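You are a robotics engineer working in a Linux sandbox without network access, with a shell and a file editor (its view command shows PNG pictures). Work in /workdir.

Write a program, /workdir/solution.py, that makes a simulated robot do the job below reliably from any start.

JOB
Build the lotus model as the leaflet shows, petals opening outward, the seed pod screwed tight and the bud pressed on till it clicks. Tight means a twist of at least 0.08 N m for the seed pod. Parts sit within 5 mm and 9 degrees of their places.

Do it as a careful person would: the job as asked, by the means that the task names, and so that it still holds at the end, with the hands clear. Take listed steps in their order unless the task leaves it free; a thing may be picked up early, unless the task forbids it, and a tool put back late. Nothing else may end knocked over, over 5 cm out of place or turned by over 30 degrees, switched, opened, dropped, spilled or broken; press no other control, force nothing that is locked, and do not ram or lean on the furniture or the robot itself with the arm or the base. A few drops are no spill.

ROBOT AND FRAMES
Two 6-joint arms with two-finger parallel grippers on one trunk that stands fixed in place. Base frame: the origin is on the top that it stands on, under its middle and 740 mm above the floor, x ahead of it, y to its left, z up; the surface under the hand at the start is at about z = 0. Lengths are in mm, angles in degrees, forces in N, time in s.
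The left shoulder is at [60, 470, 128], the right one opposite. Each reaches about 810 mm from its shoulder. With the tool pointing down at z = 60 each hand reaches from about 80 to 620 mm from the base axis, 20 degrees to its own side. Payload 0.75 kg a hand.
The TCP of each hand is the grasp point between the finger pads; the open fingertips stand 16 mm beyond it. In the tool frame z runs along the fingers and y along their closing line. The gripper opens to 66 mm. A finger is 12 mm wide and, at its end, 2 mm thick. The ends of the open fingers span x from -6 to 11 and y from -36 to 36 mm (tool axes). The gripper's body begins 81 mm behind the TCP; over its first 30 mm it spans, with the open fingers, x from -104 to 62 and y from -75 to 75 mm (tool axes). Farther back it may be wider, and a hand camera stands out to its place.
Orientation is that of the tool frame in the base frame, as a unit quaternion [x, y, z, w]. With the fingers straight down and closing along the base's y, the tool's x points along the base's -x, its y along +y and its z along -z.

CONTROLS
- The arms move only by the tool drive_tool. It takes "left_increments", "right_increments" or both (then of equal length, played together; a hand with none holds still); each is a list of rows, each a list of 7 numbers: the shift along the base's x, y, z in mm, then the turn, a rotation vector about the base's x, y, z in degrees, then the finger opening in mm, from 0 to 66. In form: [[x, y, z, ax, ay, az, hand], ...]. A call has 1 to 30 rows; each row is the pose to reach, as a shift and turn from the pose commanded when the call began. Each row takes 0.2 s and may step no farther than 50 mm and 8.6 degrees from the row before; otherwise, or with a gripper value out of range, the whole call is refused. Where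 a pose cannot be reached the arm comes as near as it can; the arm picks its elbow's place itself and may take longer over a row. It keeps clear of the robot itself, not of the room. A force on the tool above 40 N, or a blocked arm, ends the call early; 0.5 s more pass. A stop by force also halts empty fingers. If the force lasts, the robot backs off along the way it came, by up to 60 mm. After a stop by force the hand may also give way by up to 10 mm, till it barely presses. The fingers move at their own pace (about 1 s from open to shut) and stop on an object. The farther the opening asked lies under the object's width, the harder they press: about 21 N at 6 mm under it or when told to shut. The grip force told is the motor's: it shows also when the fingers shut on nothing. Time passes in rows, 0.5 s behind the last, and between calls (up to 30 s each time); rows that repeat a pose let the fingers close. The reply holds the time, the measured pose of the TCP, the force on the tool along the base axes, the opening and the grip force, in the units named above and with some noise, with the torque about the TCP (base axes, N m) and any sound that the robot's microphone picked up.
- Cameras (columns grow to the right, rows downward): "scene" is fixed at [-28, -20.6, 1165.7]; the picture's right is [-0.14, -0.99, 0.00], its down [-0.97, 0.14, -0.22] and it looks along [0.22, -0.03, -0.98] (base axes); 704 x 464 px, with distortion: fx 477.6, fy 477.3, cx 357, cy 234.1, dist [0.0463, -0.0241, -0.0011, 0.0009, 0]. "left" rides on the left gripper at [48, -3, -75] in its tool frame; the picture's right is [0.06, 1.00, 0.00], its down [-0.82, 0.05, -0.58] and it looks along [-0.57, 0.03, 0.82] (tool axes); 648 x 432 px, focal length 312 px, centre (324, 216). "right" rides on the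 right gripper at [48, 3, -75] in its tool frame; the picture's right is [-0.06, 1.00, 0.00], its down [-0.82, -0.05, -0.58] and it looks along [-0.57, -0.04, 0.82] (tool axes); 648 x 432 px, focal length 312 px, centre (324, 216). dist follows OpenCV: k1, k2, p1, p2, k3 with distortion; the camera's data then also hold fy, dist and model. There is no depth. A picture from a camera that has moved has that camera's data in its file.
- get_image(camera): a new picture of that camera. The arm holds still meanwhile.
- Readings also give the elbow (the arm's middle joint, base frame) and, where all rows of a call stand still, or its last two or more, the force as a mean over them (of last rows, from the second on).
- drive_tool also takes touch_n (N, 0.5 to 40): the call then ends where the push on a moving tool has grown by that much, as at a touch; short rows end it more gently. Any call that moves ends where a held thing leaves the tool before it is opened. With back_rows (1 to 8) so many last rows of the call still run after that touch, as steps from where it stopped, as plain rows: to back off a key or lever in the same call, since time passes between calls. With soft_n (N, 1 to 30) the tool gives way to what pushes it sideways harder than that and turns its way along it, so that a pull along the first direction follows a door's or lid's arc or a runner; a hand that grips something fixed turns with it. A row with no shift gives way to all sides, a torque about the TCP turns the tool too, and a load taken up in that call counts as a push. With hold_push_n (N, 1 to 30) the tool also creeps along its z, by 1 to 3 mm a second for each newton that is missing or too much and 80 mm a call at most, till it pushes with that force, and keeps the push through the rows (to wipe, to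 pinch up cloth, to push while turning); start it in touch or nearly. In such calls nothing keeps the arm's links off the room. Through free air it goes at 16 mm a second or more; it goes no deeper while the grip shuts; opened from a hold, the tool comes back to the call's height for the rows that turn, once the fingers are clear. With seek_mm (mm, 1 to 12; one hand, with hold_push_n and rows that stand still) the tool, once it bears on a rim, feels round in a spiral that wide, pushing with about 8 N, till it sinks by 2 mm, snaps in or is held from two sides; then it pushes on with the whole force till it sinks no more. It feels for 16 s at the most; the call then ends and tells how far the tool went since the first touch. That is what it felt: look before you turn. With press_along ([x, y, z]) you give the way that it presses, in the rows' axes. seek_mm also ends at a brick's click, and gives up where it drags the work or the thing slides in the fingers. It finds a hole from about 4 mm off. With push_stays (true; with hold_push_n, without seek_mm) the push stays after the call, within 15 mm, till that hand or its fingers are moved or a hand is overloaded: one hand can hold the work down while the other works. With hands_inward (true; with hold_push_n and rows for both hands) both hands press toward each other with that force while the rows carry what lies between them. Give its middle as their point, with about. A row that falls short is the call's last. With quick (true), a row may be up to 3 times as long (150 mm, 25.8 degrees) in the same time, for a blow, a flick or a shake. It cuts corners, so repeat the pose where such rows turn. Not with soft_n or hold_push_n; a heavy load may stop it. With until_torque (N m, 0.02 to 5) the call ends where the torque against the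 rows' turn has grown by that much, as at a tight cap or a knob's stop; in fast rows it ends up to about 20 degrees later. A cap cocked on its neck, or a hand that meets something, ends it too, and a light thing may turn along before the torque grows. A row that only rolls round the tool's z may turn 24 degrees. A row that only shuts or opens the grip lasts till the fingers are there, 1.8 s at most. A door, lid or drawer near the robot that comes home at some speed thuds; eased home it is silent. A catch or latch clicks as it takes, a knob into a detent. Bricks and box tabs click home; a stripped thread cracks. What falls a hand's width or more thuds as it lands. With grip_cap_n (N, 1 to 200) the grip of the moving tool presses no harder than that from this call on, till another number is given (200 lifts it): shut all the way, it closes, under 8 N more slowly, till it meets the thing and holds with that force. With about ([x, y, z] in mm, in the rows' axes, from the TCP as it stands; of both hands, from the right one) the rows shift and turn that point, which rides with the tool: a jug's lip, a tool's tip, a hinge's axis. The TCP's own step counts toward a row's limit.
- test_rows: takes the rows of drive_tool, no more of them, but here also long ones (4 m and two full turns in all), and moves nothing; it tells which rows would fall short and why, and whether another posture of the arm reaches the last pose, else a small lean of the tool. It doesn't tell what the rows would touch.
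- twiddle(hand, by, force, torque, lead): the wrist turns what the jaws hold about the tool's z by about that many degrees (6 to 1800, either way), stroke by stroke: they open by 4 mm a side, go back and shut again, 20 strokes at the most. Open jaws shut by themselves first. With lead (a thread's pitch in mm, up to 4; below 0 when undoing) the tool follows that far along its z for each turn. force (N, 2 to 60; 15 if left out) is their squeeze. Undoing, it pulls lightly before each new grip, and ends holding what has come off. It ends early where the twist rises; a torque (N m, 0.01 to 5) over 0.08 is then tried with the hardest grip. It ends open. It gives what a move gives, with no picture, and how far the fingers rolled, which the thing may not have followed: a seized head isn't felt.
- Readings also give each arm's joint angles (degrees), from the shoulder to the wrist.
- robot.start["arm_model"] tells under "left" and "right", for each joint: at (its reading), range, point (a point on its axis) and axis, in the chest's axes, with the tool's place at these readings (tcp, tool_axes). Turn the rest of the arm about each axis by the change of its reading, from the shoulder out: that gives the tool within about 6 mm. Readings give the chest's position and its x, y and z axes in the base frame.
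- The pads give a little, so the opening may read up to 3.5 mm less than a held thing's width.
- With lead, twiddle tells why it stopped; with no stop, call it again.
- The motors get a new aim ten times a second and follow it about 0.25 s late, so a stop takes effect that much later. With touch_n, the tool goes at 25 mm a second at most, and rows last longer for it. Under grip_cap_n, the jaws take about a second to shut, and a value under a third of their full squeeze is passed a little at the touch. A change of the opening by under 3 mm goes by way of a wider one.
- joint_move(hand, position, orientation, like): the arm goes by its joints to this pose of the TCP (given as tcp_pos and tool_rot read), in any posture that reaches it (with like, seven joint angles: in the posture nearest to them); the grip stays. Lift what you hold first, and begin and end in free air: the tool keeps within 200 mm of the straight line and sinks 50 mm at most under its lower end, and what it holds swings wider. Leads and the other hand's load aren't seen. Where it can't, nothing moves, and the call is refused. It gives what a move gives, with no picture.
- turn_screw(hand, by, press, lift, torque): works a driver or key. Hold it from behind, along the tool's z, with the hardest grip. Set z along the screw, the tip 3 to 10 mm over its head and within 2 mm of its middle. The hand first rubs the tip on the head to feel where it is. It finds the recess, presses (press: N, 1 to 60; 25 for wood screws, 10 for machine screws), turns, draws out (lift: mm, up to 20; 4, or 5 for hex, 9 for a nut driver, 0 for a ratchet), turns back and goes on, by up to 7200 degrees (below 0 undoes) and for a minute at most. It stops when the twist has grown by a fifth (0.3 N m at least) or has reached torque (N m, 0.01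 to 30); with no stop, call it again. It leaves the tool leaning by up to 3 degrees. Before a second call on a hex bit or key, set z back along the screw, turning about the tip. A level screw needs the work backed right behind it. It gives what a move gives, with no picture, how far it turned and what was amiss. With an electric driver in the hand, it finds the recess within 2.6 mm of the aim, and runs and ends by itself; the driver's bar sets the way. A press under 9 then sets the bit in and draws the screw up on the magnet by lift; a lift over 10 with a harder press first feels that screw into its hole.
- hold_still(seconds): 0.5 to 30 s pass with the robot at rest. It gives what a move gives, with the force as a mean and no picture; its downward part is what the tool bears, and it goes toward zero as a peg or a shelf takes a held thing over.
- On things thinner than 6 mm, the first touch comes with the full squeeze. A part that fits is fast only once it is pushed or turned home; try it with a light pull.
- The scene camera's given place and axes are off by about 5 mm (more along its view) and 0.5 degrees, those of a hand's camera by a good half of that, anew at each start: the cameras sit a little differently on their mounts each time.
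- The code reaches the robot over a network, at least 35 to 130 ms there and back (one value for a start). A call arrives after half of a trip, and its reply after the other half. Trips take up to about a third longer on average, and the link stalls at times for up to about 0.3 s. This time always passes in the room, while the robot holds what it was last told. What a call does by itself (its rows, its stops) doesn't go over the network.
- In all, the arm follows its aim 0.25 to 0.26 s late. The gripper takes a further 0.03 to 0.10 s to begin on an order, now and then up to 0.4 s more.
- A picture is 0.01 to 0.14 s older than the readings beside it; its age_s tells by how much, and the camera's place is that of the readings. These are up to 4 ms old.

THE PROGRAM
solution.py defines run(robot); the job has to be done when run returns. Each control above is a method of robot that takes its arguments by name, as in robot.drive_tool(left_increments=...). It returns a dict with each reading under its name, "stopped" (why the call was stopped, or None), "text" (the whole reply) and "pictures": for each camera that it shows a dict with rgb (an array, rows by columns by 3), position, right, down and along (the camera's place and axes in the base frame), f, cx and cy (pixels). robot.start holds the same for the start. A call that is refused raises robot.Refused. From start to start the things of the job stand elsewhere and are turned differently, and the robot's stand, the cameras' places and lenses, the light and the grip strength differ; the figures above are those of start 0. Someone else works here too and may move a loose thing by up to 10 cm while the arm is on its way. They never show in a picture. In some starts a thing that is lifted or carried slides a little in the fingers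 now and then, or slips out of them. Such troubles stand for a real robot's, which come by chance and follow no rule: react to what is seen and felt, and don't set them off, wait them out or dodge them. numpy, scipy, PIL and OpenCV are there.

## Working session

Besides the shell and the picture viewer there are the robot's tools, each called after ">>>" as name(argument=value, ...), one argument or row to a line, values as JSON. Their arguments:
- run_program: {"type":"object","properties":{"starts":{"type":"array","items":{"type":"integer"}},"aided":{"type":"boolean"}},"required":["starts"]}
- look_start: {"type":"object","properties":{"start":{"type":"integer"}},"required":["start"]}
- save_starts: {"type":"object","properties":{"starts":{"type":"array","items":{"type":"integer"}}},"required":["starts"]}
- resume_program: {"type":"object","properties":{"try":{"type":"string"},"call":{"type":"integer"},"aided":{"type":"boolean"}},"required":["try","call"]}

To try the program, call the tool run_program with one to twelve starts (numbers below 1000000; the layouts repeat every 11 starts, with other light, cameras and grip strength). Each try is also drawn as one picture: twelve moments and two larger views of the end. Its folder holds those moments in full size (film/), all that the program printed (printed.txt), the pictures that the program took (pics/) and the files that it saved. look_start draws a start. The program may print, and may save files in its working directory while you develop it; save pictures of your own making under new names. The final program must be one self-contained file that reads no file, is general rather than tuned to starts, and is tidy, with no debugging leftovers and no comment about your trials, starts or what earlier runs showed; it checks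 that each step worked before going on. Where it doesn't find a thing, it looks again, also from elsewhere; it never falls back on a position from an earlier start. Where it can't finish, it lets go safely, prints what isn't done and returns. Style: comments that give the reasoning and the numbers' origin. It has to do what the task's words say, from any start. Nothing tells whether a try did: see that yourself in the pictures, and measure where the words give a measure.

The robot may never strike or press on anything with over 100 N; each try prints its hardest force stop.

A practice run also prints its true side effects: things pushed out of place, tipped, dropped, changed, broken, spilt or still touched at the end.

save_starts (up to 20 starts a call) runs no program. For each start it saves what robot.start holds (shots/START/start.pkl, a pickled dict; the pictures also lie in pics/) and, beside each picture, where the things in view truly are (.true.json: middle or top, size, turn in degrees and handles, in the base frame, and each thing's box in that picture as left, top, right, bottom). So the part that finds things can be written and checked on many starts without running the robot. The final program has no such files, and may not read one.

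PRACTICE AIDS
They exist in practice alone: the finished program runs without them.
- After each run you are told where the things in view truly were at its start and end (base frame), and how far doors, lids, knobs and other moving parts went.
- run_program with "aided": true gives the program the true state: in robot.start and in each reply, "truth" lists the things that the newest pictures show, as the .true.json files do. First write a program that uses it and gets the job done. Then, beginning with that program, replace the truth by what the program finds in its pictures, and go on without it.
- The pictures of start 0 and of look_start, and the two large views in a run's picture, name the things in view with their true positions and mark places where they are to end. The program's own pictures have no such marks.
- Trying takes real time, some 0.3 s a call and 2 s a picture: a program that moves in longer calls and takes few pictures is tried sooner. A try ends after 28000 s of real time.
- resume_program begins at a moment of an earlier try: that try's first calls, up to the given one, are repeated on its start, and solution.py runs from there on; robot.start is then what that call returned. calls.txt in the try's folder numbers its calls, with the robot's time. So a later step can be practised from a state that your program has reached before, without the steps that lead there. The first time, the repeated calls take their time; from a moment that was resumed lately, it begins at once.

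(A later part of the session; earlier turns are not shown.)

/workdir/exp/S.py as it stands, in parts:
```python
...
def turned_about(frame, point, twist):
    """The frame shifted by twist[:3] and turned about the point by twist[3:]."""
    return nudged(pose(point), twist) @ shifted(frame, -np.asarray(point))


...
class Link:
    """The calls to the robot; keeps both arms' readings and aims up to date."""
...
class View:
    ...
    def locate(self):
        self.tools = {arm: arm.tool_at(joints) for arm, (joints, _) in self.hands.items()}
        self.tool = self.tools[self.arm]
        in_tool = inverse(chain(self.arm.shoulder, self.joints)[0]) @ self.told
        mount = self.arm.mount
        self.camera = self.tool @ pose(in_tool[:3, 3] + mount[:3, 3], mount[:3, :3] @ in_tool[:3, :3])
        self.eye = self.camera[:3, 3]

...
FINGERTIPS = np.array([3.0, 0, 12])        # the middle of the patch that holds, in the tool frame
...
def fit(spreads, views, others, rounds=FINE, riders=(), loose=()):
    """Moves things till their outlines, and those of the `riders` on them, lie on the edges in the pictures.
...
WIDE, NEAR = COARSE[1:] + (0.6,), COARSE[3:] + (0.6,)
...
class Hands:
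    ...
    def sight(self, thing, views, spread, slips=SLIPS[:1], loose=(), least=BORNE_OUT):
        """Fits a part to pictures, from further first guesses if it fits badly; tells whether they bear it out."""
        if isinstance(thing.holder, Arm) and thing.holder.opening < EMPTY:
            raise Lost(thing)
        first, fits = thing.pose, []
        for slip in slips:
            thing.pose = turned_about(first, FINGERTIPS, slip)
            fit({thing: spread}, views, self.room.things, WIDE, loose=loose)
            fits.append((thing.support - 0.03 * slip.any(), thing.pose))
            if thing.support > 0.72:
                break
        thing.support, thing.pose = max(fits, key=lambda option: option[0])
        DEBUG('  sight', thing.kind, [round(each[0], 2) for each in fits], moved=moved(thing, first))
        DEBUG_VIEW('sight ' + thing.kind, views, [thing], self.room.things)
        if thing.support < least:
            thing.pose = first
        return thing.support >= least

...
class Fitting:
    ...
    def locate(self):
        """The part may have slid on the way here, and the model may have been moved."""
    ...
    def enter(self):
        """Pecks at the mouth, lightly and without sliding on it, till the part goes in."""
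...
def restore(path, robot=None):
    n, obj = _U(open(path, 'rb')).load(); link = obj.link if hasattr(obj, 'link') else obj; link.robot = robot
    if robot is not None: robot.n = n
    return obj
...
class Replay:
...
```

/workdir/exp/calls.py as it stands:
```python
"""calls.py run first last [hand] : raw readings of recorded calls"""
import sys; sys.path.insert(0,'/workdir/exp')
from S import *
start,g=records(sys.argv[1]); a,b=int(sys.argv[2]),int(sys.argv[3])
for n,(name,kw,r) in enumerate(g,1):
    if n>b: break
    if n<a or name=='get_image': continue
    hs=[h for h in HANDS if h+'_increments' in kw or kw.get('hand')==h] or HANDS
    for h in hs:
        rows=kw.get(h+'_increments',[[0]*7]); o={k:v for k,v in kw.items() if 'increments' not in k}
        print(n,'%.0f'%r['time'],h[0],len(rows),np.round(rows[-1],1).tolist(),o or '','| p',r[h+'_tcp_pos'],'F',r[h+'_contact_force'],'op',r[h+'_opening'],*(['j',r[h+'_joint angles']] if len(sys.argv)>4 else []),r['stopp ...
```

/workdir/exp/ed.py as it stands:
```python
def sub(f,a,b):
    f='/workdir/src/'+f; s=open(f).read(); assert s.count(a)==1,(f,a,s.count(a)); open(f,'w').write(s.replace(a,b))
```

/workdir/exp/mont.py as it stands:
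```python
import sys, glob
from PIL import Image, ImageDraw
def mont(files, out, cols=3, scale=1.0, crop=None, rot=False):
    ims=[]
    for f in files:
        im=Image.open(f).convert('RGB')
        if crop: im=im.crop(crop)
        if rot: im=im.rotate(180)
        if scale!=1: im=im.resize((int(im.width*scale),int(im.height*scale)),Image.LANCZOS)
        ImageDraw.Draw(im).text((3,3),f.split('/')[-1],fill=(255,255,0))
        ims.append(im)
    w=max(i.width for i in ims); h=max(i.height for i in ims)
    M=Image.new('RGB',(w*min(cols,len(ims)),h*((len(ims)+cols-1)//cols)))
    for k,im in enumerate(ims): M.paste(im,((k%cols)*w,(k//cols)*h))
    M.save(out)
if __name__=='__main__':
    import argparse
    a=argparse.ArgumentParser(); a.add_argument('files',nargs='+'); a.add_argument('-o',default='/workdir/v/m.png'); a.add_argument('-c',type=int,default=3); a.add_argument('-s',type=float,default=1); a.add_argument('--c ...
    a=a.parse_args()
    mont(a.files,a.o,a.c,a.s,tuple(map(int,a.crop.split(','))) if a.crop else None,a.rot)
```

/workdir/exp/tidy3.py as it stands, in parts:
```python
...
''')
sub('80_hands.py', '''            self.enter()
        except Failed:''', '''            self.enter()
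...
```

```bash
cd /workdir; grep -n "pod\|peck\|watch\|lookout\|model" runs/027_start132/log.txt | awk -F: '$1>45 && $1<150' | sed 's/np.float64//g' | cut -c1-190 | head -90; cat src/45_parts.py | sed -n '/JOINTS/,$p' | head -40
```

```text
46: 134   237   watch 0.82 0.64 foot=[-0.01 -0.42  0.01] held=[-0.7 -0.2  0.   0.4 -0.3  0.6] base=[-0.2 -0.1  0.1  0.1] shift=[ 1.1 -0.7  0.1]
54: 145   260 lookout [-70.55   5.61 111.11 -57.67  18.53  69.35] drag=[0. 0. 0.]
55: 149   266   watch 0.87 0.75 foot=[ 2.05 -1.72 41.6 ] held=[ 0.6 -0.4  0.4  0.1  0.2 -0.8] base=[-0.3  0.3 -0.5  0.5] shift=[-0.4 -0.   0.1]
56: 149   266   model 0.83 moved=0.74
58: 149   266   watch 0.70 0.88 0.87 foot=[ 2.37 -0.22 41.13] held=[-0.1 -0.1  0.3  0.   0.   0. ] base=[ 0.5 -0.2  0.6 -0.5] shift=[-0.5 -0.3 -0.4]
60: 152   270   watch 0.72 0.86 0.85 foot=[-0.59  1.51 17.94] held=[-0.   0.   0.  -0.1  0.1  0.4] base=[ 0.2 -0.4  0.2 -0.2] shift=[-0.9  1.2 -0.2]
61: 153   272   peck 0 [0. 0.] felt=[ 1.73 -1.01  9.45]
63: 155   272   watch 0.71 0.84 0.86 foot=[ 0.5  -0.83  9.25] held=[-0.   0.   0.1  0.  -0.   0.6] base=[-0.2  0.1 -0.   0. ] shift=[-0.7  1.3 -0. ]
65: 158   275   watch 0.74 0.82 0.87 foot=[ 0.5  -0.54  0.19] held=[ 0.  -0.   0.   0.1  0.1 -0.6] base=[ 0.   0.1 -0.2  0. ] shift=[-0.7  1.2  0.1]
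66: 163   280   watch 0.72 0.86 0.85 foot=[ 0.51 -0.14  0.14] held=[ 0.2 -0.5  0.1  0.1 -0.5  0. ] base=[-0.4  0.1 -0.2 -0.1] shift=[-0.4  1.4  0.3]
69: 166   289   sight pod [(0.91)] moved=[ 0.1 -0.1  0.2 -0.1 -1.5 -0.1]
72: 172   297   sight pod [(0.91)] moved=[-0.3 -0.6 -1.  -0.3  1.1  1.3]
74: 173   300 lookout [-64.08 -12.28 123.62 -52.16  26.43  66.24] drag=[0. 0. 0.]
75: 177   306   watch 0.84 0.72 foot=[ 0.06 -0.76 30.8 ] held=[ 0.1 -0.2  0.3  0.2  0.1 -0.4] base=[-0.3  0.5 -0.2  0.1] shift=[-0.2  0.2  0.1]
76: 177   306   model 0.77 moved=0.53
77: 177   306   sight pod [(0.89)] moved=[-0.2  0.3  0.3  0.1  0.  -0.3]
78: 177   306   watch 0.89 0.84 0.85 foot=[ 0.34 -0.51 30.54] held=[ 0.  -0.  -0.   0.   0.  -0.2] base=[ 0.3 -0.2  0.3 -0.3] shift=[-0.2  0.3  0.2]
79: 180   309   sight pod [(0.88)] moved=[ 0.1  0.   0.1  0.1 -0.2 -0.7]
80: 180   309   watch 0.88 0.86 0.83 foot=[-0.1  -0.03 13.52] held=[-0.  -0.  -0.   0.1  0.1 -0. ] base=[ 0.2  0.1  0.1 -0.1] shift=[-0.3 -0.2 -0.2]
81: 181   312   peck 0 [0. 0.] felt=[-0.46  0.59  6.25]
82: 183   312   sight pod [(0.53), (0.52), (0.49)] moved=[ 4.9  0.7 -7.1 -3.4  2.9 -1.2]
83: 183   312   watch 0.48 0.60 0.54 foot=[-6.1   3.61 13.6 ] held=[-0.1  0.2 -0.3 -3.7 -1.7  0. ] base=[-0.4 -0.2  0.  -0. ] shift=[ 0.2  1.3 -4.7]
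84: 186   316   sight pod [(0.52), (0.47), (0.47)] moved=[ 4.5  1.  -4.3  0.   9.8  0.4]
85: 186   316   watch 0.47 0.23 0.52 foot=[-8.7   5.31 18.86] held=[-0.1  0.1  0.  -0.2  0.3 -0.3] base=[-0.3 -0.1  0.2 -0. ] shift=[ 1.2 -0.2 -8.1]
86: 187   321   peck 1 [0. 0.] felt=[-4.17  2.02 15.61]
87: 189   325   peck 2 [0. 0.] felt=[-3.75  1.92 15.07]
88: 192   327   sight pod [(0.46), (0.44), (0.49)] moved=[0.5 0.1 0.6 0.  3.  2.9]
89: 192   327   watch 0.47 0.23 0.50 foot=[-3.65  4.61 14.6 ] held=[-0.4  0.2  0.5 -1.   0.   0.2] base=[-0.1 -0.   0.1 -0.1] shift=[ 1.2 -3.1 -6. ]
90: 193   331   peck 3 [0.  1.1] felt=[-2.79  2.29 13.6 ]
91: 195   334   peck 4 [-0.65 -0.89] felt=[-1.99  0.43 12.87]
92: 198   336   sight pod [(0.42), (0.37), (0.47)] moved=[-0.1 -0.1  0.4 -1.3  3.3 -0. ]
93: 198   336   watch 0.49 0.18 0.25 foot=[-0.9  -1.57 12.91] held=[ 0.  -0.1  0.1 -0.3 -0.1  0. ] base=[-1.8 -1.2  0.1  0.2] shift=[ 2.  -1.7 -4. ]
94: 199   340   peck 5 [1.05 0.34] felt=[-0.11 -0.47 11.59]
95: 201   343   peck 6 [-1.05  0.34] felt=[-1.05 -0.35 11.53]
96: 204   344   sight pod [(0.57), (0.53), (0.47)] moved=[-0.2  1.1  0.3  0.4  9.6  2.1]
97: 204   344   watch 0.54 0.23 0.23 foot=[-1.37  0.51 13.01] held=[ 0.3  0.1 -0.3 -0.1  0.9  0.1] base=[-1.1 -1.2 -0.   0.2] shift=[ 0.3 -1.1 -3.6]
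98: 206   351   peck 7 [ 0.65 -0.89] felt=[ 1.97 -1.51 10.69]
99: 208   354   peck 8 [0. 0.] felt=[ 1.33  0.02 10.5 ]
100: 211   356   sight pod [(0.6), (0.57), (0.58)] moved=[ 1.8 -0.1 -0.1  0.   7.3 -0.2]
101: 211   356   watch 0.59 0.29 0.39 foot=[-3.55  1.65 10.88] held=[ 0.  -0.   0.  -0.1  0.3  0.3] base=[-0.3 -1.6  0.6  0.2] shift=[ 1.1 -1.7 -2.5]
102: 212   361   peck 9 [0. 2.] felt=[-0.15  0.64  9.06]
103: 214   364   peck 10 [-0.88 -1.8 ] felt=[ 0.54 -1.77  9.19]
104: 217   366   sight pod [(0.58), (0.54), (0.54)] moved=[-0.3 -0.8  2.6 -0.   4.7 -0.1]
105: 217   366   watch 0.55 0.30 0.56 foot=[ 3.54 -1.61  7.67] held=[ 0.  -0.1  0.1  0.1 -0.1  0.3] base=[-0.1 -1.4  0.3 -0.2] shift=[ 1.1 -2.1  0.5]
106: 218   370   peck 11 [1.58 1.23] felt=[ 2.49 -0.87  6.93]
107: 220   370   sight pod [(0.83)] moved=[-2.3 -1.1  5.4 -0.7  1.2 -0.3]
108: 220   370   watch 0.81 0.56 0.68 foot=[ 2.02 -0.72  5.34] held=[ 0.1 -0.  -0.1  0.6  0.4  0.6] base=[ 0.4 -1.2 -0.1  0.8] shift=[ 0.2 -1.9 -0.5]
111: 223   372   watch 0.82 0.82 0.73 foot=[-0.37  0.16  5.95] held=[-0.4 -0.2  1.3  0.1 -0.2  0. ] base=[ 1.1 -3.  -1.   2.9] shift=[-0.1  0.6 -0.2]
112: 229   384   watch 0.47 0.48 0.61 foot=[-0.94 -0.25  5.02] held=[-0.7 -0.4  0.4 -1.7 -0.7  0. ] base=[ 2.3  2.3 -0.3  1.3] shift=[-2.2 -1.8  0.2]
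114: 243   427   watch 0.33 0.86 0.70 foot=[0.71 0.96 1.81] held=[-0.3  1.1 -2.5  0.3 -0.5  0. ] base=[-1.7 -1.9  0.5  0.6] shift=[-0.5  0.4 -0.3]
116: 256   457   watch 0.93 0.83 0.68 foot=[-0.11  0.17  4.55] held=[-0.3  0.2  3.4 -0.6 -0.3  0. ] base=[-0.4 -0.1  0.2 -0.2] shift=[-0.1  0.5 -0.5]
118: 269   488   watch 0.92 0.83 0.69 foot=[-0.04  0.32  3.82] held=[-0.3  0.3 -0.  -0.3 -0.3 -0. ] base=[ 0.1  0.1 -0.1 -0. ] shift=[-0.3  0.3 -0.4]
120: 280   516   watch 0.91 0.84 0.66 foot=[-0.06  0.33  2.93] held=[-0.3  0.3 -0.2 -0.3 -0.2  0. ] base=[ 0.1 -0.2  0.   0. ] shift=[-0.4  0.3 -0.5]
122: 292   547   watch 0.92 0.85 0.69 foot=[-0.01  0.39  2.13] held=[-0.3  0.3 -0.1 -0.1 -0.1  0. ] base=[-0.  -0.1  0.2  0.1] shift=[-0.3  0.4 -0.6]
124: 304   575   watch 0.91 0.85 0.70 foot=[-0.08  0.43  1.34] held=[-0.3  0.3 -0.1 -0.1  0.1  0. ] base=[ 0.1 -0.  -0.  -0.1] shift=[-0.4  0.4 -0.6]
126: 316   604   watch 0.92 0.84 0.68 foot=[0.1  0.37 0.45] held=[-0.3  0.3 -0.2  0.1 -0.3 -0. ] base=[-0.   0.  -0.3 -0. ] shift=[-0.4  0.3 -0.4]
129: 322   612   watch 0.93 0.84 0.68 foot=[0.27 0.3  0.21] held=[-0.1  0.4  0.2 -0.1 -0.2  0. ] base=[0.2 0.2 0.4 0.2] shift=[-0.4 -0.  -0.8]
132: 329   631   watch 0.89 0.85 0.82 foot=[0.34 0.15 0.14] held=[0.1 0.3 0.1 0.  0.  1.2] base=[-0.3 -0.4  0.3  0.2] shift=[-0.4  0.  -1. ]
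133: 329   631   sits pod 0.89 103 [0.34 0.15 0.14] [ 0.01 -0.    1.23]
146: 357   686 lookout [-61.07  31.12  56.69 -33.86  72.24  64.08] drag=[0. 0. 0.]
147: 361   692   watch 0.85 0.32 foot=[ 7.37 -2.01 36.98] held=[-0.   0.   0.3 -0.2 -0.1  0.2] base=[-0.4 -1.4 -0.4 -0.4] shift=[-0.4  0.5 -0.3]
148: 361   692   model 0.72 moved=1.32
```

```bash
cd /workdir/exp; d=../runs/027_start132/dv; python3 mont.py $d/0180_watch_pod_l.jpg $d/0180_watch_pod_r.jpg $d/0183_watch_pod_l.jpg $d/0183_watch_pod_r.jpg $d/0186_watch_pod_l.jpg $d/0186_watch_pod_r.jpg -o /workdir/v/a.png -c 2 -s 0.6; python3 calls.py 027_start132 177 200 j | cut -c1-230
```

```text
178 309 r 9 [1.0, 0.5, -25.5, -1.1, 0.1, -1.2, 0.0]  | p [178.7, -108.3, 164.2] F [0.7, 1.7, 3.3] op 30.5 j [70.1, 5.9, 0.0, 95.0, 3.4, 80.3, 132.1]   
181 312 r 6 [-0.2, 0.0, -10.3, 0.2, -0.2, -0.7, 0.0]  | p [179.0, -108.0, 156.9] F [0.4, 3.9, 14.9] op 30.5 j [70.2, 6.0, 0.0, 96.4, 3.2, 78.4, 132.6]   
184 316 r 16 [4.4, -2.1, 8.4, -4.1, 6.2, -0.7, 0.0]  | p [185.1, -110.7, 159.4] F [-1.7, -4.3, -4.0] op 31.1 j [67.4, 9.6, 0.0, 91.5, 6.5, 85.7, 130.7]   
187 321 r 20 [-0.8, -7.5, -18.1, -8.8, -3.6, 2.0, 0.0]  | p [182.8, -114.3, 156.2] F [2.8, 10.0, 25.5] op 31.2 j [70.5, 12.3, 0.0, 88.5, 0.9, 90.8, 133.3]   
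188 323 r 7 [1.6, 1.0, 14.0, 0.4, 0.3, 0.2, 0.0]  | p [182.8, -114.8, 156.3] F [-3.1, -2.1, -1.6] op 31.5 j [70.3, 12.9, 0.0, 87.8, 1.1, 92.0, 133.2]   
189 325 r 6 [-0.5, -1.9, -14.4, -0.6, -0.2, -0.3, 0.0]  | p [183.0, -114.5, 155.8] F [1.9, 10.5, 24.9] op 31.2 j [70.3, 12.7, 0.0, 88.2, 1.1, 91.3, 133.1]   
190 327 r 6 [2.6, 1.3, 13.9, 0.2, 0.0, 0.4, 0.0]  | p [183.6, -114.4, 155.9] F [-3.8, -1.2, -0.4] op 31.2 j [70.3, 13.2, 0.0, 87.5, 1.0, 92.2, 132.9]   
193 331 r 12 [-4.2, -1.4, -13.6, -2.8, -0.5, 3.1, 0.0]  | p [182.0, -115.6, 154.9] F [0.3, 5.7, 19.6] op 31.3 j [71.5, 14.1, 0.0, 86.8, -0.9, 93.7, 131.3]   
194 332 r 6 [-1.3, 0.2, 13.8, 0.2, 0.3, 0.3, 0.0]  | p [180.8, -117.6, 154.9] F [-2.3, -2.5, -4.4] op 31.3 j [71.5, 14.4, 0.0, 86.5, -0.8, 94.9, 131.3]   
195 334 r 6 [-1.1, -0.8, -13.7, -0.2, -0.1, -0.4, 0.0]  | p [180.9, -117.0, 154.1] F [1.9, 8.5, 24.0] op 31.2 j [71.5, 13.9, 0.0, 87.1, -0.8, 93.8, 131.2]   
196 336 r 5 [4.9, -0.9, 13.8, 0.1, -0.2, 0.4, 0.0]  | p [181.3, -118.8, 154.5] F [-3.5, -4.8, -4.8] op 31.2 j [71.4, 14.4, 0.0, 86.6, -0.9, 95.0, 131.2]   
199 340 r 12 [0.1, 1.0, -12.8, -4.3, 1.2, -0.6, 0.0]  | p [183.2, -117.3, 153.6] F [0.1, 8.9, 22.9] op 31.5 j [71.3, 17.3, 0.0, 83.3, -1.0, 99.1, 131.1]   
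200 341 r 5 [0.2, 2.4, 13.9, 0.1, -0.1, 0.4, 0.0]  | p [183.4, -116.1, 154.0] F [-3.4, -7.5, -6.2] op 31.5 j [71.4, 18.2, 0.0, 82.1, -1.1, 100.5, 131.5]   
```

View /workdir/v/a.png

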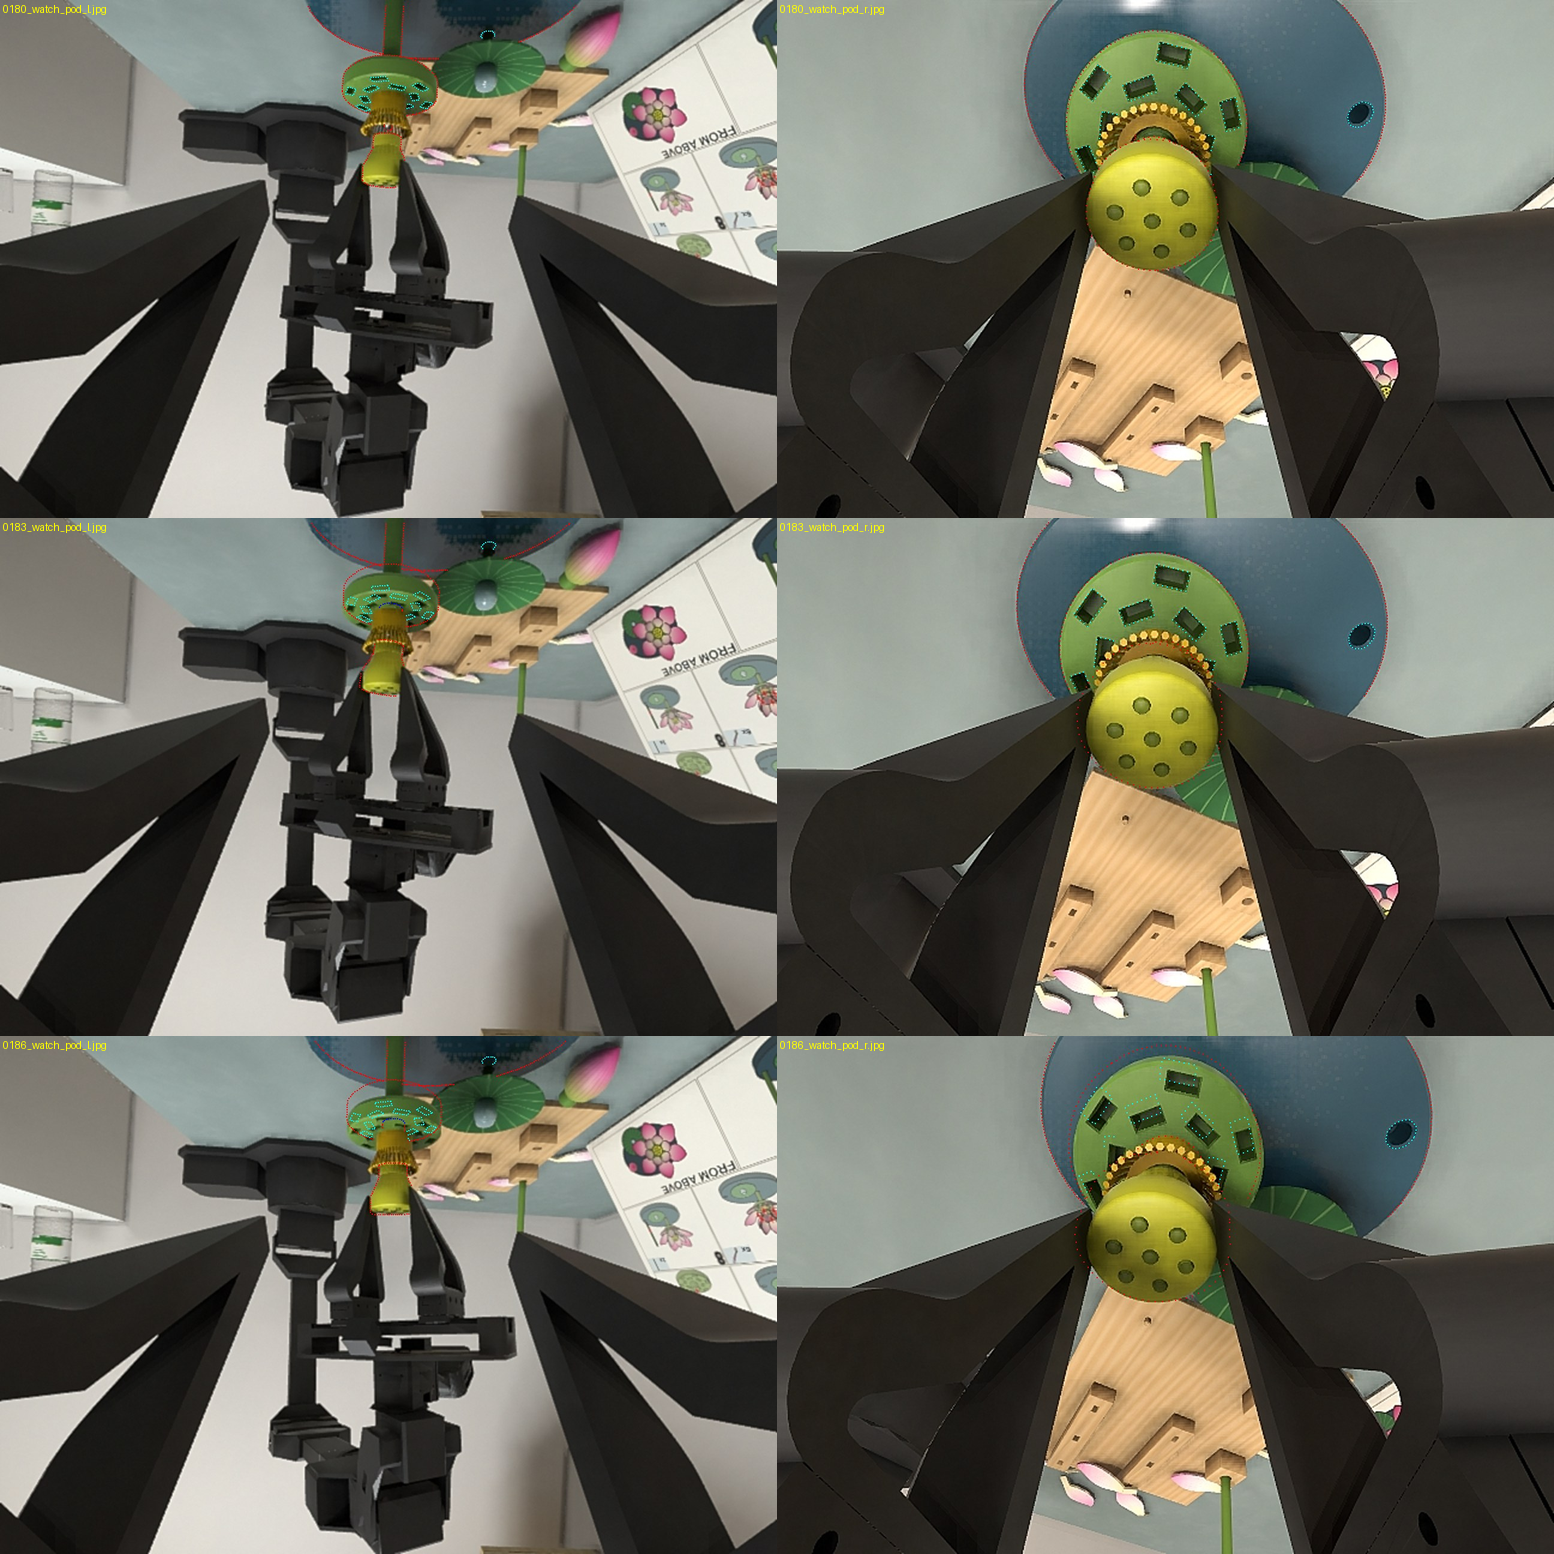

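```bash
cd /workdir; cat src/50_seeing.py; sed -n '/^Joint\|^JOINTS/,$p' src/75_plan.py src/70_grasps.py | head -30
```

```text
# ---------------------------------------------------------------- colours and edges

def table_colour(views):
    """The table's colour to this camera.  It is the commonest greyish one, and serves as its white."""
    pixels = np.concatenate([view.rgb[5:130:5, ::5].reshape(-1, 3) for view in views]).astype(float)
    red, green, blue = np.log(pixels + 5).T
    greyish = (abs(red - green + 0.06) < 0.17) & (abs(blue - green) < 0.2) & (abs(pixels.max(1) - 142) < 98)
    return np.median(pixels[greyish], axis=0)


def view_white(view):
    """The table's colour in this picture: the exposure changes from one picture to the next."""
    if view.white is None:
        red, green, blue = np.log(view.rgb[::6, ::6].reshape(-1, 3) / view.arm.white + 0.05).T
        table = (abs(red - green) < 0.05) & (abs(blue - green) < 0.05) & (green > -0.7)
        level = np.percentile(green[table], 60) if table.sum() > 200 else 0.05
        view.white = (view.arm.white * (math.exp(level) - 0.05)).astype(np.float32)
    return view.white


def colours(view, rgb, names):
    """How much these pixels look like each named colour, from 0 to 1.

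    The measures are logarithms of ratios to the table's colour, which shade changes little.  Each ramp
    runs between what the table or the wood shows and what the parts show.
    """
    red, green, blue = np.moveaxis(np.log(rgb / view_white(view) + np.float32(0.05)), -1, 0)
    warm, cold = red - green, blue - green
    rules = {
        "petal": lambda: ramp(warm + cold + 0.3 * np.minimum(red, blue), 0.08, 0.17) * ramp(cold, -0.2, -0.1),
        "cream": lambda: ramp(blue, -0.1, 0.15) * ramp(warm, -0.03, 0.04),
        "pale": lambda: ramp(warm, 0, 0.06) * ramp(cold, -0.36, -0.26) * ramp(green, -1.7, -1.3),
        "green": lambda: ramp(warm + cold, -0.25, -0.5) * ramp(warm, 0.02, -0.1) * ramp(cold, -0.05, -0.2),
        "yellow": lambda: ramp(warm + cold, -0.2, -0.4) * ramp(warm, -0.1, -0.02) * ramp(cold, -0.35, -0.6),
        "blue": lambda: ramp(cold - warm, 0.08, 0.25),
        "wood": lambda: ramp(warm - cold, 0.15, 0.3) * ramp(abs(warm + cold + 0.1), 0.45, 0.25),
        "dark": lambda: ramp(green, -0.6, -0.8) * ramp(abs(warm - cold), 0.25, 0.15) * ramp(warm + cold, -0.4, -0.2)}
    return [rules[name]() for name in names]


PAINT = {"base": ["blue"], "leaf": ["green"], "stem": ["green"], "stalk": ["green"], "ring": ["yellow"],
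         "pod": ["yellow"], "bud": ["petal", "green", "yellow"], "large": ["petal"], "small": ["petal"],
         "left tray": ["wood"], "right tray": ["wood"], "leaflet": ["cream", "petal"]}
CREAM = 26                             # up to this height a petal is cream, not pink


class Thing:
    """A part or a fixture.  Its pose is given in the frame of its holder: an arm, another part or none."""

    def __init__(self, kind, where, holder=None):
        self.kind, self.shape, self.pose, self.holder = kind, SHAPES[kind], where, holder
        self.support, self.seen = 0.0, 0       # how well the latest pictures bore it out, and how much they showed
        self.grasp = None                      # how a hand holds it
        self.seat = None                       # where it belongs on its carrier, once it is mounted
        self.flaw = None                       # what is amiss with it there

    @property
    def middle(self):
        return apply(self.place(), self.shape.centre)

    def place(self, view=None):
        """Its pose in the base frame, now or when the picture was taken."""
        return self.pose if self.holder is None else self.holder.place(view) @ self.pose

    def carriers(self):
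        """Itself and whatever it moves with."""
        if isinstance(self.holder, Thing):
            return [self] + self.holder.carriers()
        return [self, self.holder] if self.holder else [self]

    def pass_to(self, holder):
        where = self.place()
        self.pose, self.holder, self.seat = where if holder is None else inverse(holder.place()) @ where, holder, None

    def pivot(self):
        """The point about which it is apt to turn, in its holder's frame: the fingertips, its seat or its middle."""
        if isinstance(self.holder, Arm):
            return FINGERTIPS
        return apply(self.pose, self.shape.centre) if self.seat is None else self.seat[:3, 3] + Z * 8


def blockers(view, things):
    """Shapes, with their poses, that may hide something in this picture."""
    hands = [(fingers(round(opening)), view.tools[arm]) for arm, (_, opening) in view.hands.items()]
    return hands + [(thing.shape, thing.place(view)) for thing in things]


def unhidden(eye, points, shapes):
    """Which of the points none of the shapes hides from the eye."""
    shown = np.ones(len(points), bool)
    rays = unit(points - eye)
    for shape, where in shapes:
        middle = apply(where, shape.centre) - eye
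        near = shown & (middle @ middle - np.maximum(rays @ middle, 0) ** 2 < shape.radius ** 2)
        if near.any():
            back = inverse(where)
            shown[near] = ~shape.hides(apply(back, eye), apply(back, points[near]))
    return shown


class Edges:
    """The likeliest edges in a picture near a thing's outline, three for each point of it."""

    def __init__(self, view, thing, where, shapes, reach):
        kind, shape = thing.kind, thing.shape
        scale = view.f / norm(apply(where, shape.centre) - view.eye)
        points, across, sort = shape.outline(apply(inverse(where), view.eye), max(3.0 / scale, shape.radius / 28))
        points, across = apply(where, points), across @ where[:3, :3].T
        kept = view.frames(points)
        nearer = points + 2 * unit(view.eye - points)
        margin = across * 2 / scale                # an edge right beside a blocker can't be told from the blocker's
        beside = np.vstack([(nearer + margin)[kept], (nearer - margin)[kept]])
        kept[kept] = unhidden(view.eye, beside, shapes).reshape(2, -1).all(0)
        self.points, self.across, self.sort = points[kept], across[kept], sort[kept]
        self.count = int(kept.sum())
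        if not self.count:
            return
        pixels = view.project(self.points)
        along = unit(view.project(self.points + 0.1 * np.cross(self.across, unit(self.points - view.eye))) - pixels)
        normal = along[:, ::-1] * [1, -1]
        self.scale = ((view.project(self.points + 0.1 * self.across) - pixels) * normal).sum(1) / 0.1
        normal *= np.sign(self.scale)[:, None]
        self.scale = np.abs(self.scale)
        self.reach = max(2.0, reach * float(np.median(self.scale)))
        step = max(0.5, self.reach / 12)
        steps = np.arange(-round(self.reach / step) - 6, round(self.reach / step) + 7) * step
        line = pixels[:, None] + steps[:, None] * normal[:, None]
        rgb = sum(view.sample(line + k * along[:, None]).astype(np.float32) for k in (-1, 0, 1)) / 3
        own = np.minimum(np.sum(colours(view, rgb, PAINT[kind]), axis=0), 1)
        if kind in BLADES:
            pale = apply(inverse(where), self.points)[:, 2] < CREAM
            own[pale] = np.maximum(own[pale], colours(view, rgb[pale], ["cream"])[0])
            if thing.holder:        # its shaded side is greyish: too common a colour to search by, but fit to follow
                own = np.maximum(own, 0.7 * colours(view, rgb, ["pale"])[0])
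        rgb /= view_white(view)
        shades = np.dstack([rgb.mean(2), rgb[..., 0] - rgb[..., 1], rgb[..., 2] - rgb[..., 1]])
        slope = (2 * (shades[:, 6:-4] - shades[:, 4:-6]) + 1.5 * (shades[:, 7:-3] - shades[:, 3:-7])) / (10 * step)
        steep = np.linalg.norm(slope, axis=2)
        before, here, after = steep[:, :-2], steep[:, 1:-1], steep[:, 2:]
        inside, outside = (own[:, :-12] + own[:, 2:-10]) / 2, (own[:, 10:-2] + own[:, 12:]) / 2
        # Off a contour the part's colour ends; into a hole it gets darker.
        contour = (0.1 + 0.9 * inside) * (1 - (0.8 if reach > 2 else 0.5) * outside)
        hole = np.where(slope[:, 1:-1, 0] < 0, 1.0, 0.25)
        fitting = np.choose(self.sort[:, None], [contour, 0.1 + 0.4 * inside, hole])
        weight = ((here > before) & (here >= after)) * fitting * here ** 2 / (here ** 2 + (0.02 / step) ** 2)
        offset = steps[6:-6] + step * 0.5 * (before - after) / np.minimum(before - 2 * here + after, -1e-6)
        best = np.argsort(-weight, axis=1)[:, :3]
        self.weights, self.offsets = np.take_along_axis(weight, best, 1), np.take_along_axis(offset, best, 1)

    def nearest(self, moved, spread):
        """For an outline that has moved so far (px): where each point's edge lies, and how sure that is."""
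        chance = self.weights * np.exp(-0.5 * ((self.offsets - moved[:, None]) / spread) ** 2)
        total = chance.sum(1)
        return (chance * self.offsets).sum(1) / (total + 1e-9), total / (total + 0.1)

    def borne_out(self, moved):
        """For each point of the contour and the holes, how well an edge meets it, from 0 to 1."""
        spread = np.maximum(0.45 + 0.1 * self.scale[:, None], 0.22 * self.reach)
        met = np.minimum(self.weights / 0.35, 1) * np.exp(-0.5 * ((self.offsets - moved[:, None]) / spread) ** 2)
        return met.max(1)[self.sort != 1]


COARSE, FINE = (9, 6, 4, 2.5, 1.5, 1), (2.5, 1.5, 1, 0.6)      # mm searched to each side, round by round


def fit(spreads, views, others, rounds=FINE, riders=(), loose=()):
    """Moves things till their outlines, and those of the `riders` on them, lie on the edges in the pictures.

    `spreads` gives, per thing, how far its pose may be off, or off its seat: x, y, z in mm, and turns in degrees
    about its pivot.  Each camera may be a little off too, those in `loose` by more.  Sets each thing's `support`,
    the share of its contour that the pictures bear out, and `seen`, the count of contour points in view.
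    """
    things = list(spreads)
    drawn, size = things + [rider for rider in riders if rider not in things], 6 * len(things)
    firsts = [thing.pose if thing.seat is None else thing.seat for thing in things]
    pivots = [thing.pivot() for thing in things]
    prior = 1 / np.concatenate([spreads[thing] for thing in things]
                               + [[2.0 if view in loose else 0.25] * 3 for view in views]) ** 2
    so_far = np.concatenate([twist_between(pose(pivot), thing.pose @ inverse(first) @ pose(pivot))
                             for thing, first, pivot in zip(things, firsts, pivots)] + [view.shift for view in views])
    for reach in rounds:
        found, shifts = [], so_far[size:].reshape(-1, 3)
        for k, view in enumerate(views):
            for thing in drawn:
                stands = view.arm not in thing.carriers()           # else it keeps its place before this camera
                shapes = blockers(view, [other for other in dict.fromkeys([*others, *drawn]) if other is not thing])
                edges = Edges(view, thing, shifted(thing.place(view), stands * shifts[k]), shapes, reach)
                if not edges.count:
                    continue
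                effect = np.zeros((edges.count, len(prior)))
                effect[:, size + 3 * k:size + 3 * k + 3] = stands * edges.across
                for i, mover in enumerate(things):
                    if mover in thing.carriers():
                        frame = mover.holder.place(view) if mover.holder else np.eye(4)
                        axes, lever = frame[:3, :3], edges.points - apply(frame, pivots[i] + so_far[6 * i:6 * i + 3])
                        effect[:, 6 * i:6 * i + 3] = edges.across @ axes
                        effect[:, 6 * i + 3:6 * i + 6] = np.cross(lever, edges.across) @ axes * RAD
                found.append((thing, edges, effect * edges.scale[:, None]))
        step = np.zeros(len(prior))
        for narrowing in (0.6, 0.45, 0.35, 0.28):
            normal, target = np.diag(prior), -prior * so_far
            for _, edges, effect in found:
                spread = edges.reach * narrowing
                offset, sure = edges.nearest(effect @ step, spread)
                weighted = effect.T * sure / (0.5 + spread ** 2) / max(1, reach)       # far edges err together
                normal, target = normal + weighted @ effect, target + weighted @ offset
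            step = np.linalg.solve(normal, target)
        so_far = so_far + step
        for i, thing in enumerate(things):
            thing.pose = turned_about(firsts[i], pivots[i], so_far[6 * i:6 * i + 6])
    for view, shift in zip(views, so_far[size:].reshape(-1, 3)):
        view.shift = shift * (view in loose)
    for thing in drawn:
        borne = [edges.borne_out(effect @ step) for owner, edges, effect in found if owner is thing]
        borne = np.concatenate(borne + [[]])
        thing.seen, thing.support = len(borne), float(borne.sum() / max(len(borne), 40))
    DEBUG_FIT(things, views, normal, shifts)


def joint_support(things):
    """The share of all their contours that the latest fit bore out."""
    return sum(thing.support * max(thing.seen, 40) for thing in things) / max(sum(thing.seen for thing in things), 40)


def best_views(views, thing, others, count):
    """The pictures that show the most of a thing."""
    def worth(view):
        points = apply(thing.place(view), thing.shape.probes)
        points = points[view.frames(points)]
        if len(points) < 3:
            return 0
        points += (view.eye - points) * 0.01
        shown = unhidden(view.eye, points, blockers(view, [other for other in others if other is not thing]))
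        return shown.sum() ** 2 / norm(points.mean(0) - view.eye) ** 1.5

    worths = np.array([worth(view) for view in views])
    return [views[k] for k in np.argsort(-worths)[:count] if worths[k] > 0.12 * worths.max()]
JOINTS = {"leaf": Joint("base", [IN_HOLE["leaf"]], HOLE_DEPTH, bite=3),
          "stem": Joint("base", [IN_HOLE["stem"] @ turned(Z, 60 * k) for k in range(6)], HOLE_DEPTH),
          "ring": Joint("stem", [pose(Z * HUB_TOP)], POST_TOP - HUB_TOP, [(0, 0, 28), (0, 0, 6)]),
          # The thread stops the pod 1.7 mm in.
          "pod": Joint("stem", [pose(Z * POST_TOP)], STUD_TOP - POST_TOP, bite=0.8),
          "large": Joint("stem", IN_SLOTS["large"], SLOT_DEPTH, [(6, 0, 24), (0, 0, 6)]),
          # The stamens overhang the inner slots, so a small petal comes in aslant.
          "small": Joint("stem", IN_SLOTS["small"], SLOT_DEPTH, [(10, 0, 28), (3.5, 0, 6)]),
          "stalk": Joint("base", [IN_HOLE["stalk"]], HOLE_DEPTH, bite=3),
          "bud": Joint("stalk", [pose(Z * STALK_SHOULDER)], STALK_TOP - STALK_SHOULDER)}
STAND_OFF, LIFT = 48, 30               # how far back a hand waits and looks; how far a part is lifted straight up
HANDOVER = 5                           # the cost of passing a part on: like that of two joints at their limits
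# Where the hands may meet: within easy reach of both, and high enough for a part to hang clear of the trays.
MEETING_TURNS = np.array([spin(Z * yaw) @ spin(X * tilt) @ spin(Y * roll)
                          for yaw in (0, -30, 30) for tilt in (0, -25, 25) for roll in range(0, 360, 30)])
MEETING_PLACES = np.array(list(itertools.product((220, 310, 400), (-200, -100, 0, 100, 200), (150, 240))), float)


class Planner:
    """Finds the chain of grasps that takes one kind of part from where it is into the model."""

    def __init__(self, room, kind):
        self.room, self.kind, self.joint, self.grasps = room, kind, JOINTS[kind], grasps(kind)
        self.carrier = room.the(self.joint.carrier)
        taken = [thing.pose[:2, 3] for thing in room.things if thing.kind == kind and thing.holder is self.carrier]
        seats = [seat for seat in self.joint.seats if all(norm(seat[:2, 3] - at) > 7 for at in taken)]
        spins = range(0, 360, 15) if kind in NECKS and kind != "stem" else (0,)
        self.seats = np.array([seat @ turned(Z, yaw) for seat in seats for yaw in spins])
        self.rated = {}
        # A part that stands askew in its seat is out of the way by the time it is fitted anew.
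```

```bash
cd /workdir/exp; export OMP_NUM_THREADS=1 OPENBLAS_NUM_THREADS=1; cat > e_tmp.py <<'EOF'
from ed import sub
sub('80_hands.py', '''        first, fits = thing.pose, []
        for slip in slips:
            thing.pose = turned_about(first, FINGERTIPS, slip)
            fit({thing: spread}, views, self.room.things, WIDE, loose=loose)
            fits.append((thing.support - 0.03 * slip.any(), thing.pose))
            if thing.support > 0.72:
                break
        thing.support, thing.pose = max(fits, key=lambda option: option[0])
''', '''        first, shifts, fits = thing.pose, [view.shift for view in views], []
        # A wide search can be drawn off by a neighbour's edges, so a narrow one is tried before any slip.
        for slip, rounds in [(slips[0], WIDE), (slips[0], NEAR)] + [(slip, WIDE) for slip in slips[1:]]:
            thing.pose = turned_about(first, FINGERTIPS, slip)
            fit({thing: spread}, views, self.room.things, rounds, loose=loose)
            fits.append((thing.support - 0.03 * slip.any(), thing.pose))
            for view, shift in zip(views, shifts):
                view.shift = shift
            if thing.support > 0.72:
                break
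        thing.support, thing.pose = max(fits, key=lambda option: option[0])
''')
EOF
python3 e_tmp.py; cd ..; python3 build.py; cd exp; cat > t132.py <<'EOF'
import S, sys, glob
from S import *
run, ck, last = sys.argv[1], sys.argv[2], int(sys.argv[3])
rp = Replay(run); n = int(ck[:4])
for _ in range(n): next(rp.g)
F = restore('/workdir/runs/%s/ck/%s' % (run, ck), rp)
class Stop(Exception): pass
call = Link.call
def counted(self, c, **k):
    if rp.n >= last: raise Stop
    return call(self, c, **k)
Link.call = counted
try:
    F.locate(); F.link.heard = ''; F.enter(); print('entered', rp.n)
except Stop: print('stopped')
EOF
ls ../runs/027_start132/ck | grep hover | head -5; python3 t132.py 027_start132 0175_hover.ck 184 2>&1 | sed 's/np.float64//g' | cut -c1-200 | tail -20
```

```text
0084_hover.ck
0114_hover.ck
0147_hover.ck
0175_hover.ck
0359_hover.ck
   watch 0.84 0.72 foot=[ 0.06 -0.76 30.8 ] held=[ 0.1 -0.2  0.3  0.2  0.1 -0.4] base=[-0.3  0.5 -0.2  0.1] shift=[-0.2  0.2  0.1]
   model 0.77 moved=0.53
   sight pod [(0.89)] moved=[-0.2  0.3  0.3  0.1  0.  -0.3]
   watch 0.89 0.84 0.85 foot=[ 0.33 -0.51 30.56] held=[-0.  -0.  -0.   0.   0.  -0.2] base=[ 0.3 -0.2  0.3 -0.3] shift=[-0.2  0.2  0.1]
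   sight pod [(0.88)] moved=[ 0.1  0.1  0.1  0.2 -0.2 -0.7]
   watch 0.88 0.86 0.83 foot=[-0.09 -0.04 13.51] held=[-0.  -0.   0.   0.1  0.1 -0. ] base=[ 0.2  0.1  0.2 -0.1] shift=[-0.3 -0.2 -0.2]
   peck 0 [0. 0.] felt=[-0.45  0.59  6.24]
   sight pod [(0.53), (0.85)] moved=[-0.2 -0.1 -0.4  0.8 -0.4 -0.2]
   watch 0.84 0.85 0.83 foot=[-0.36  0.05  6.51] held=[ 0.   0.  -0.  -0.4  0.2 -0.3] base=[-0.1 -0.3  0.2 -0. ] shift=[-0.3  0.2 -0.3]
entered 183
```

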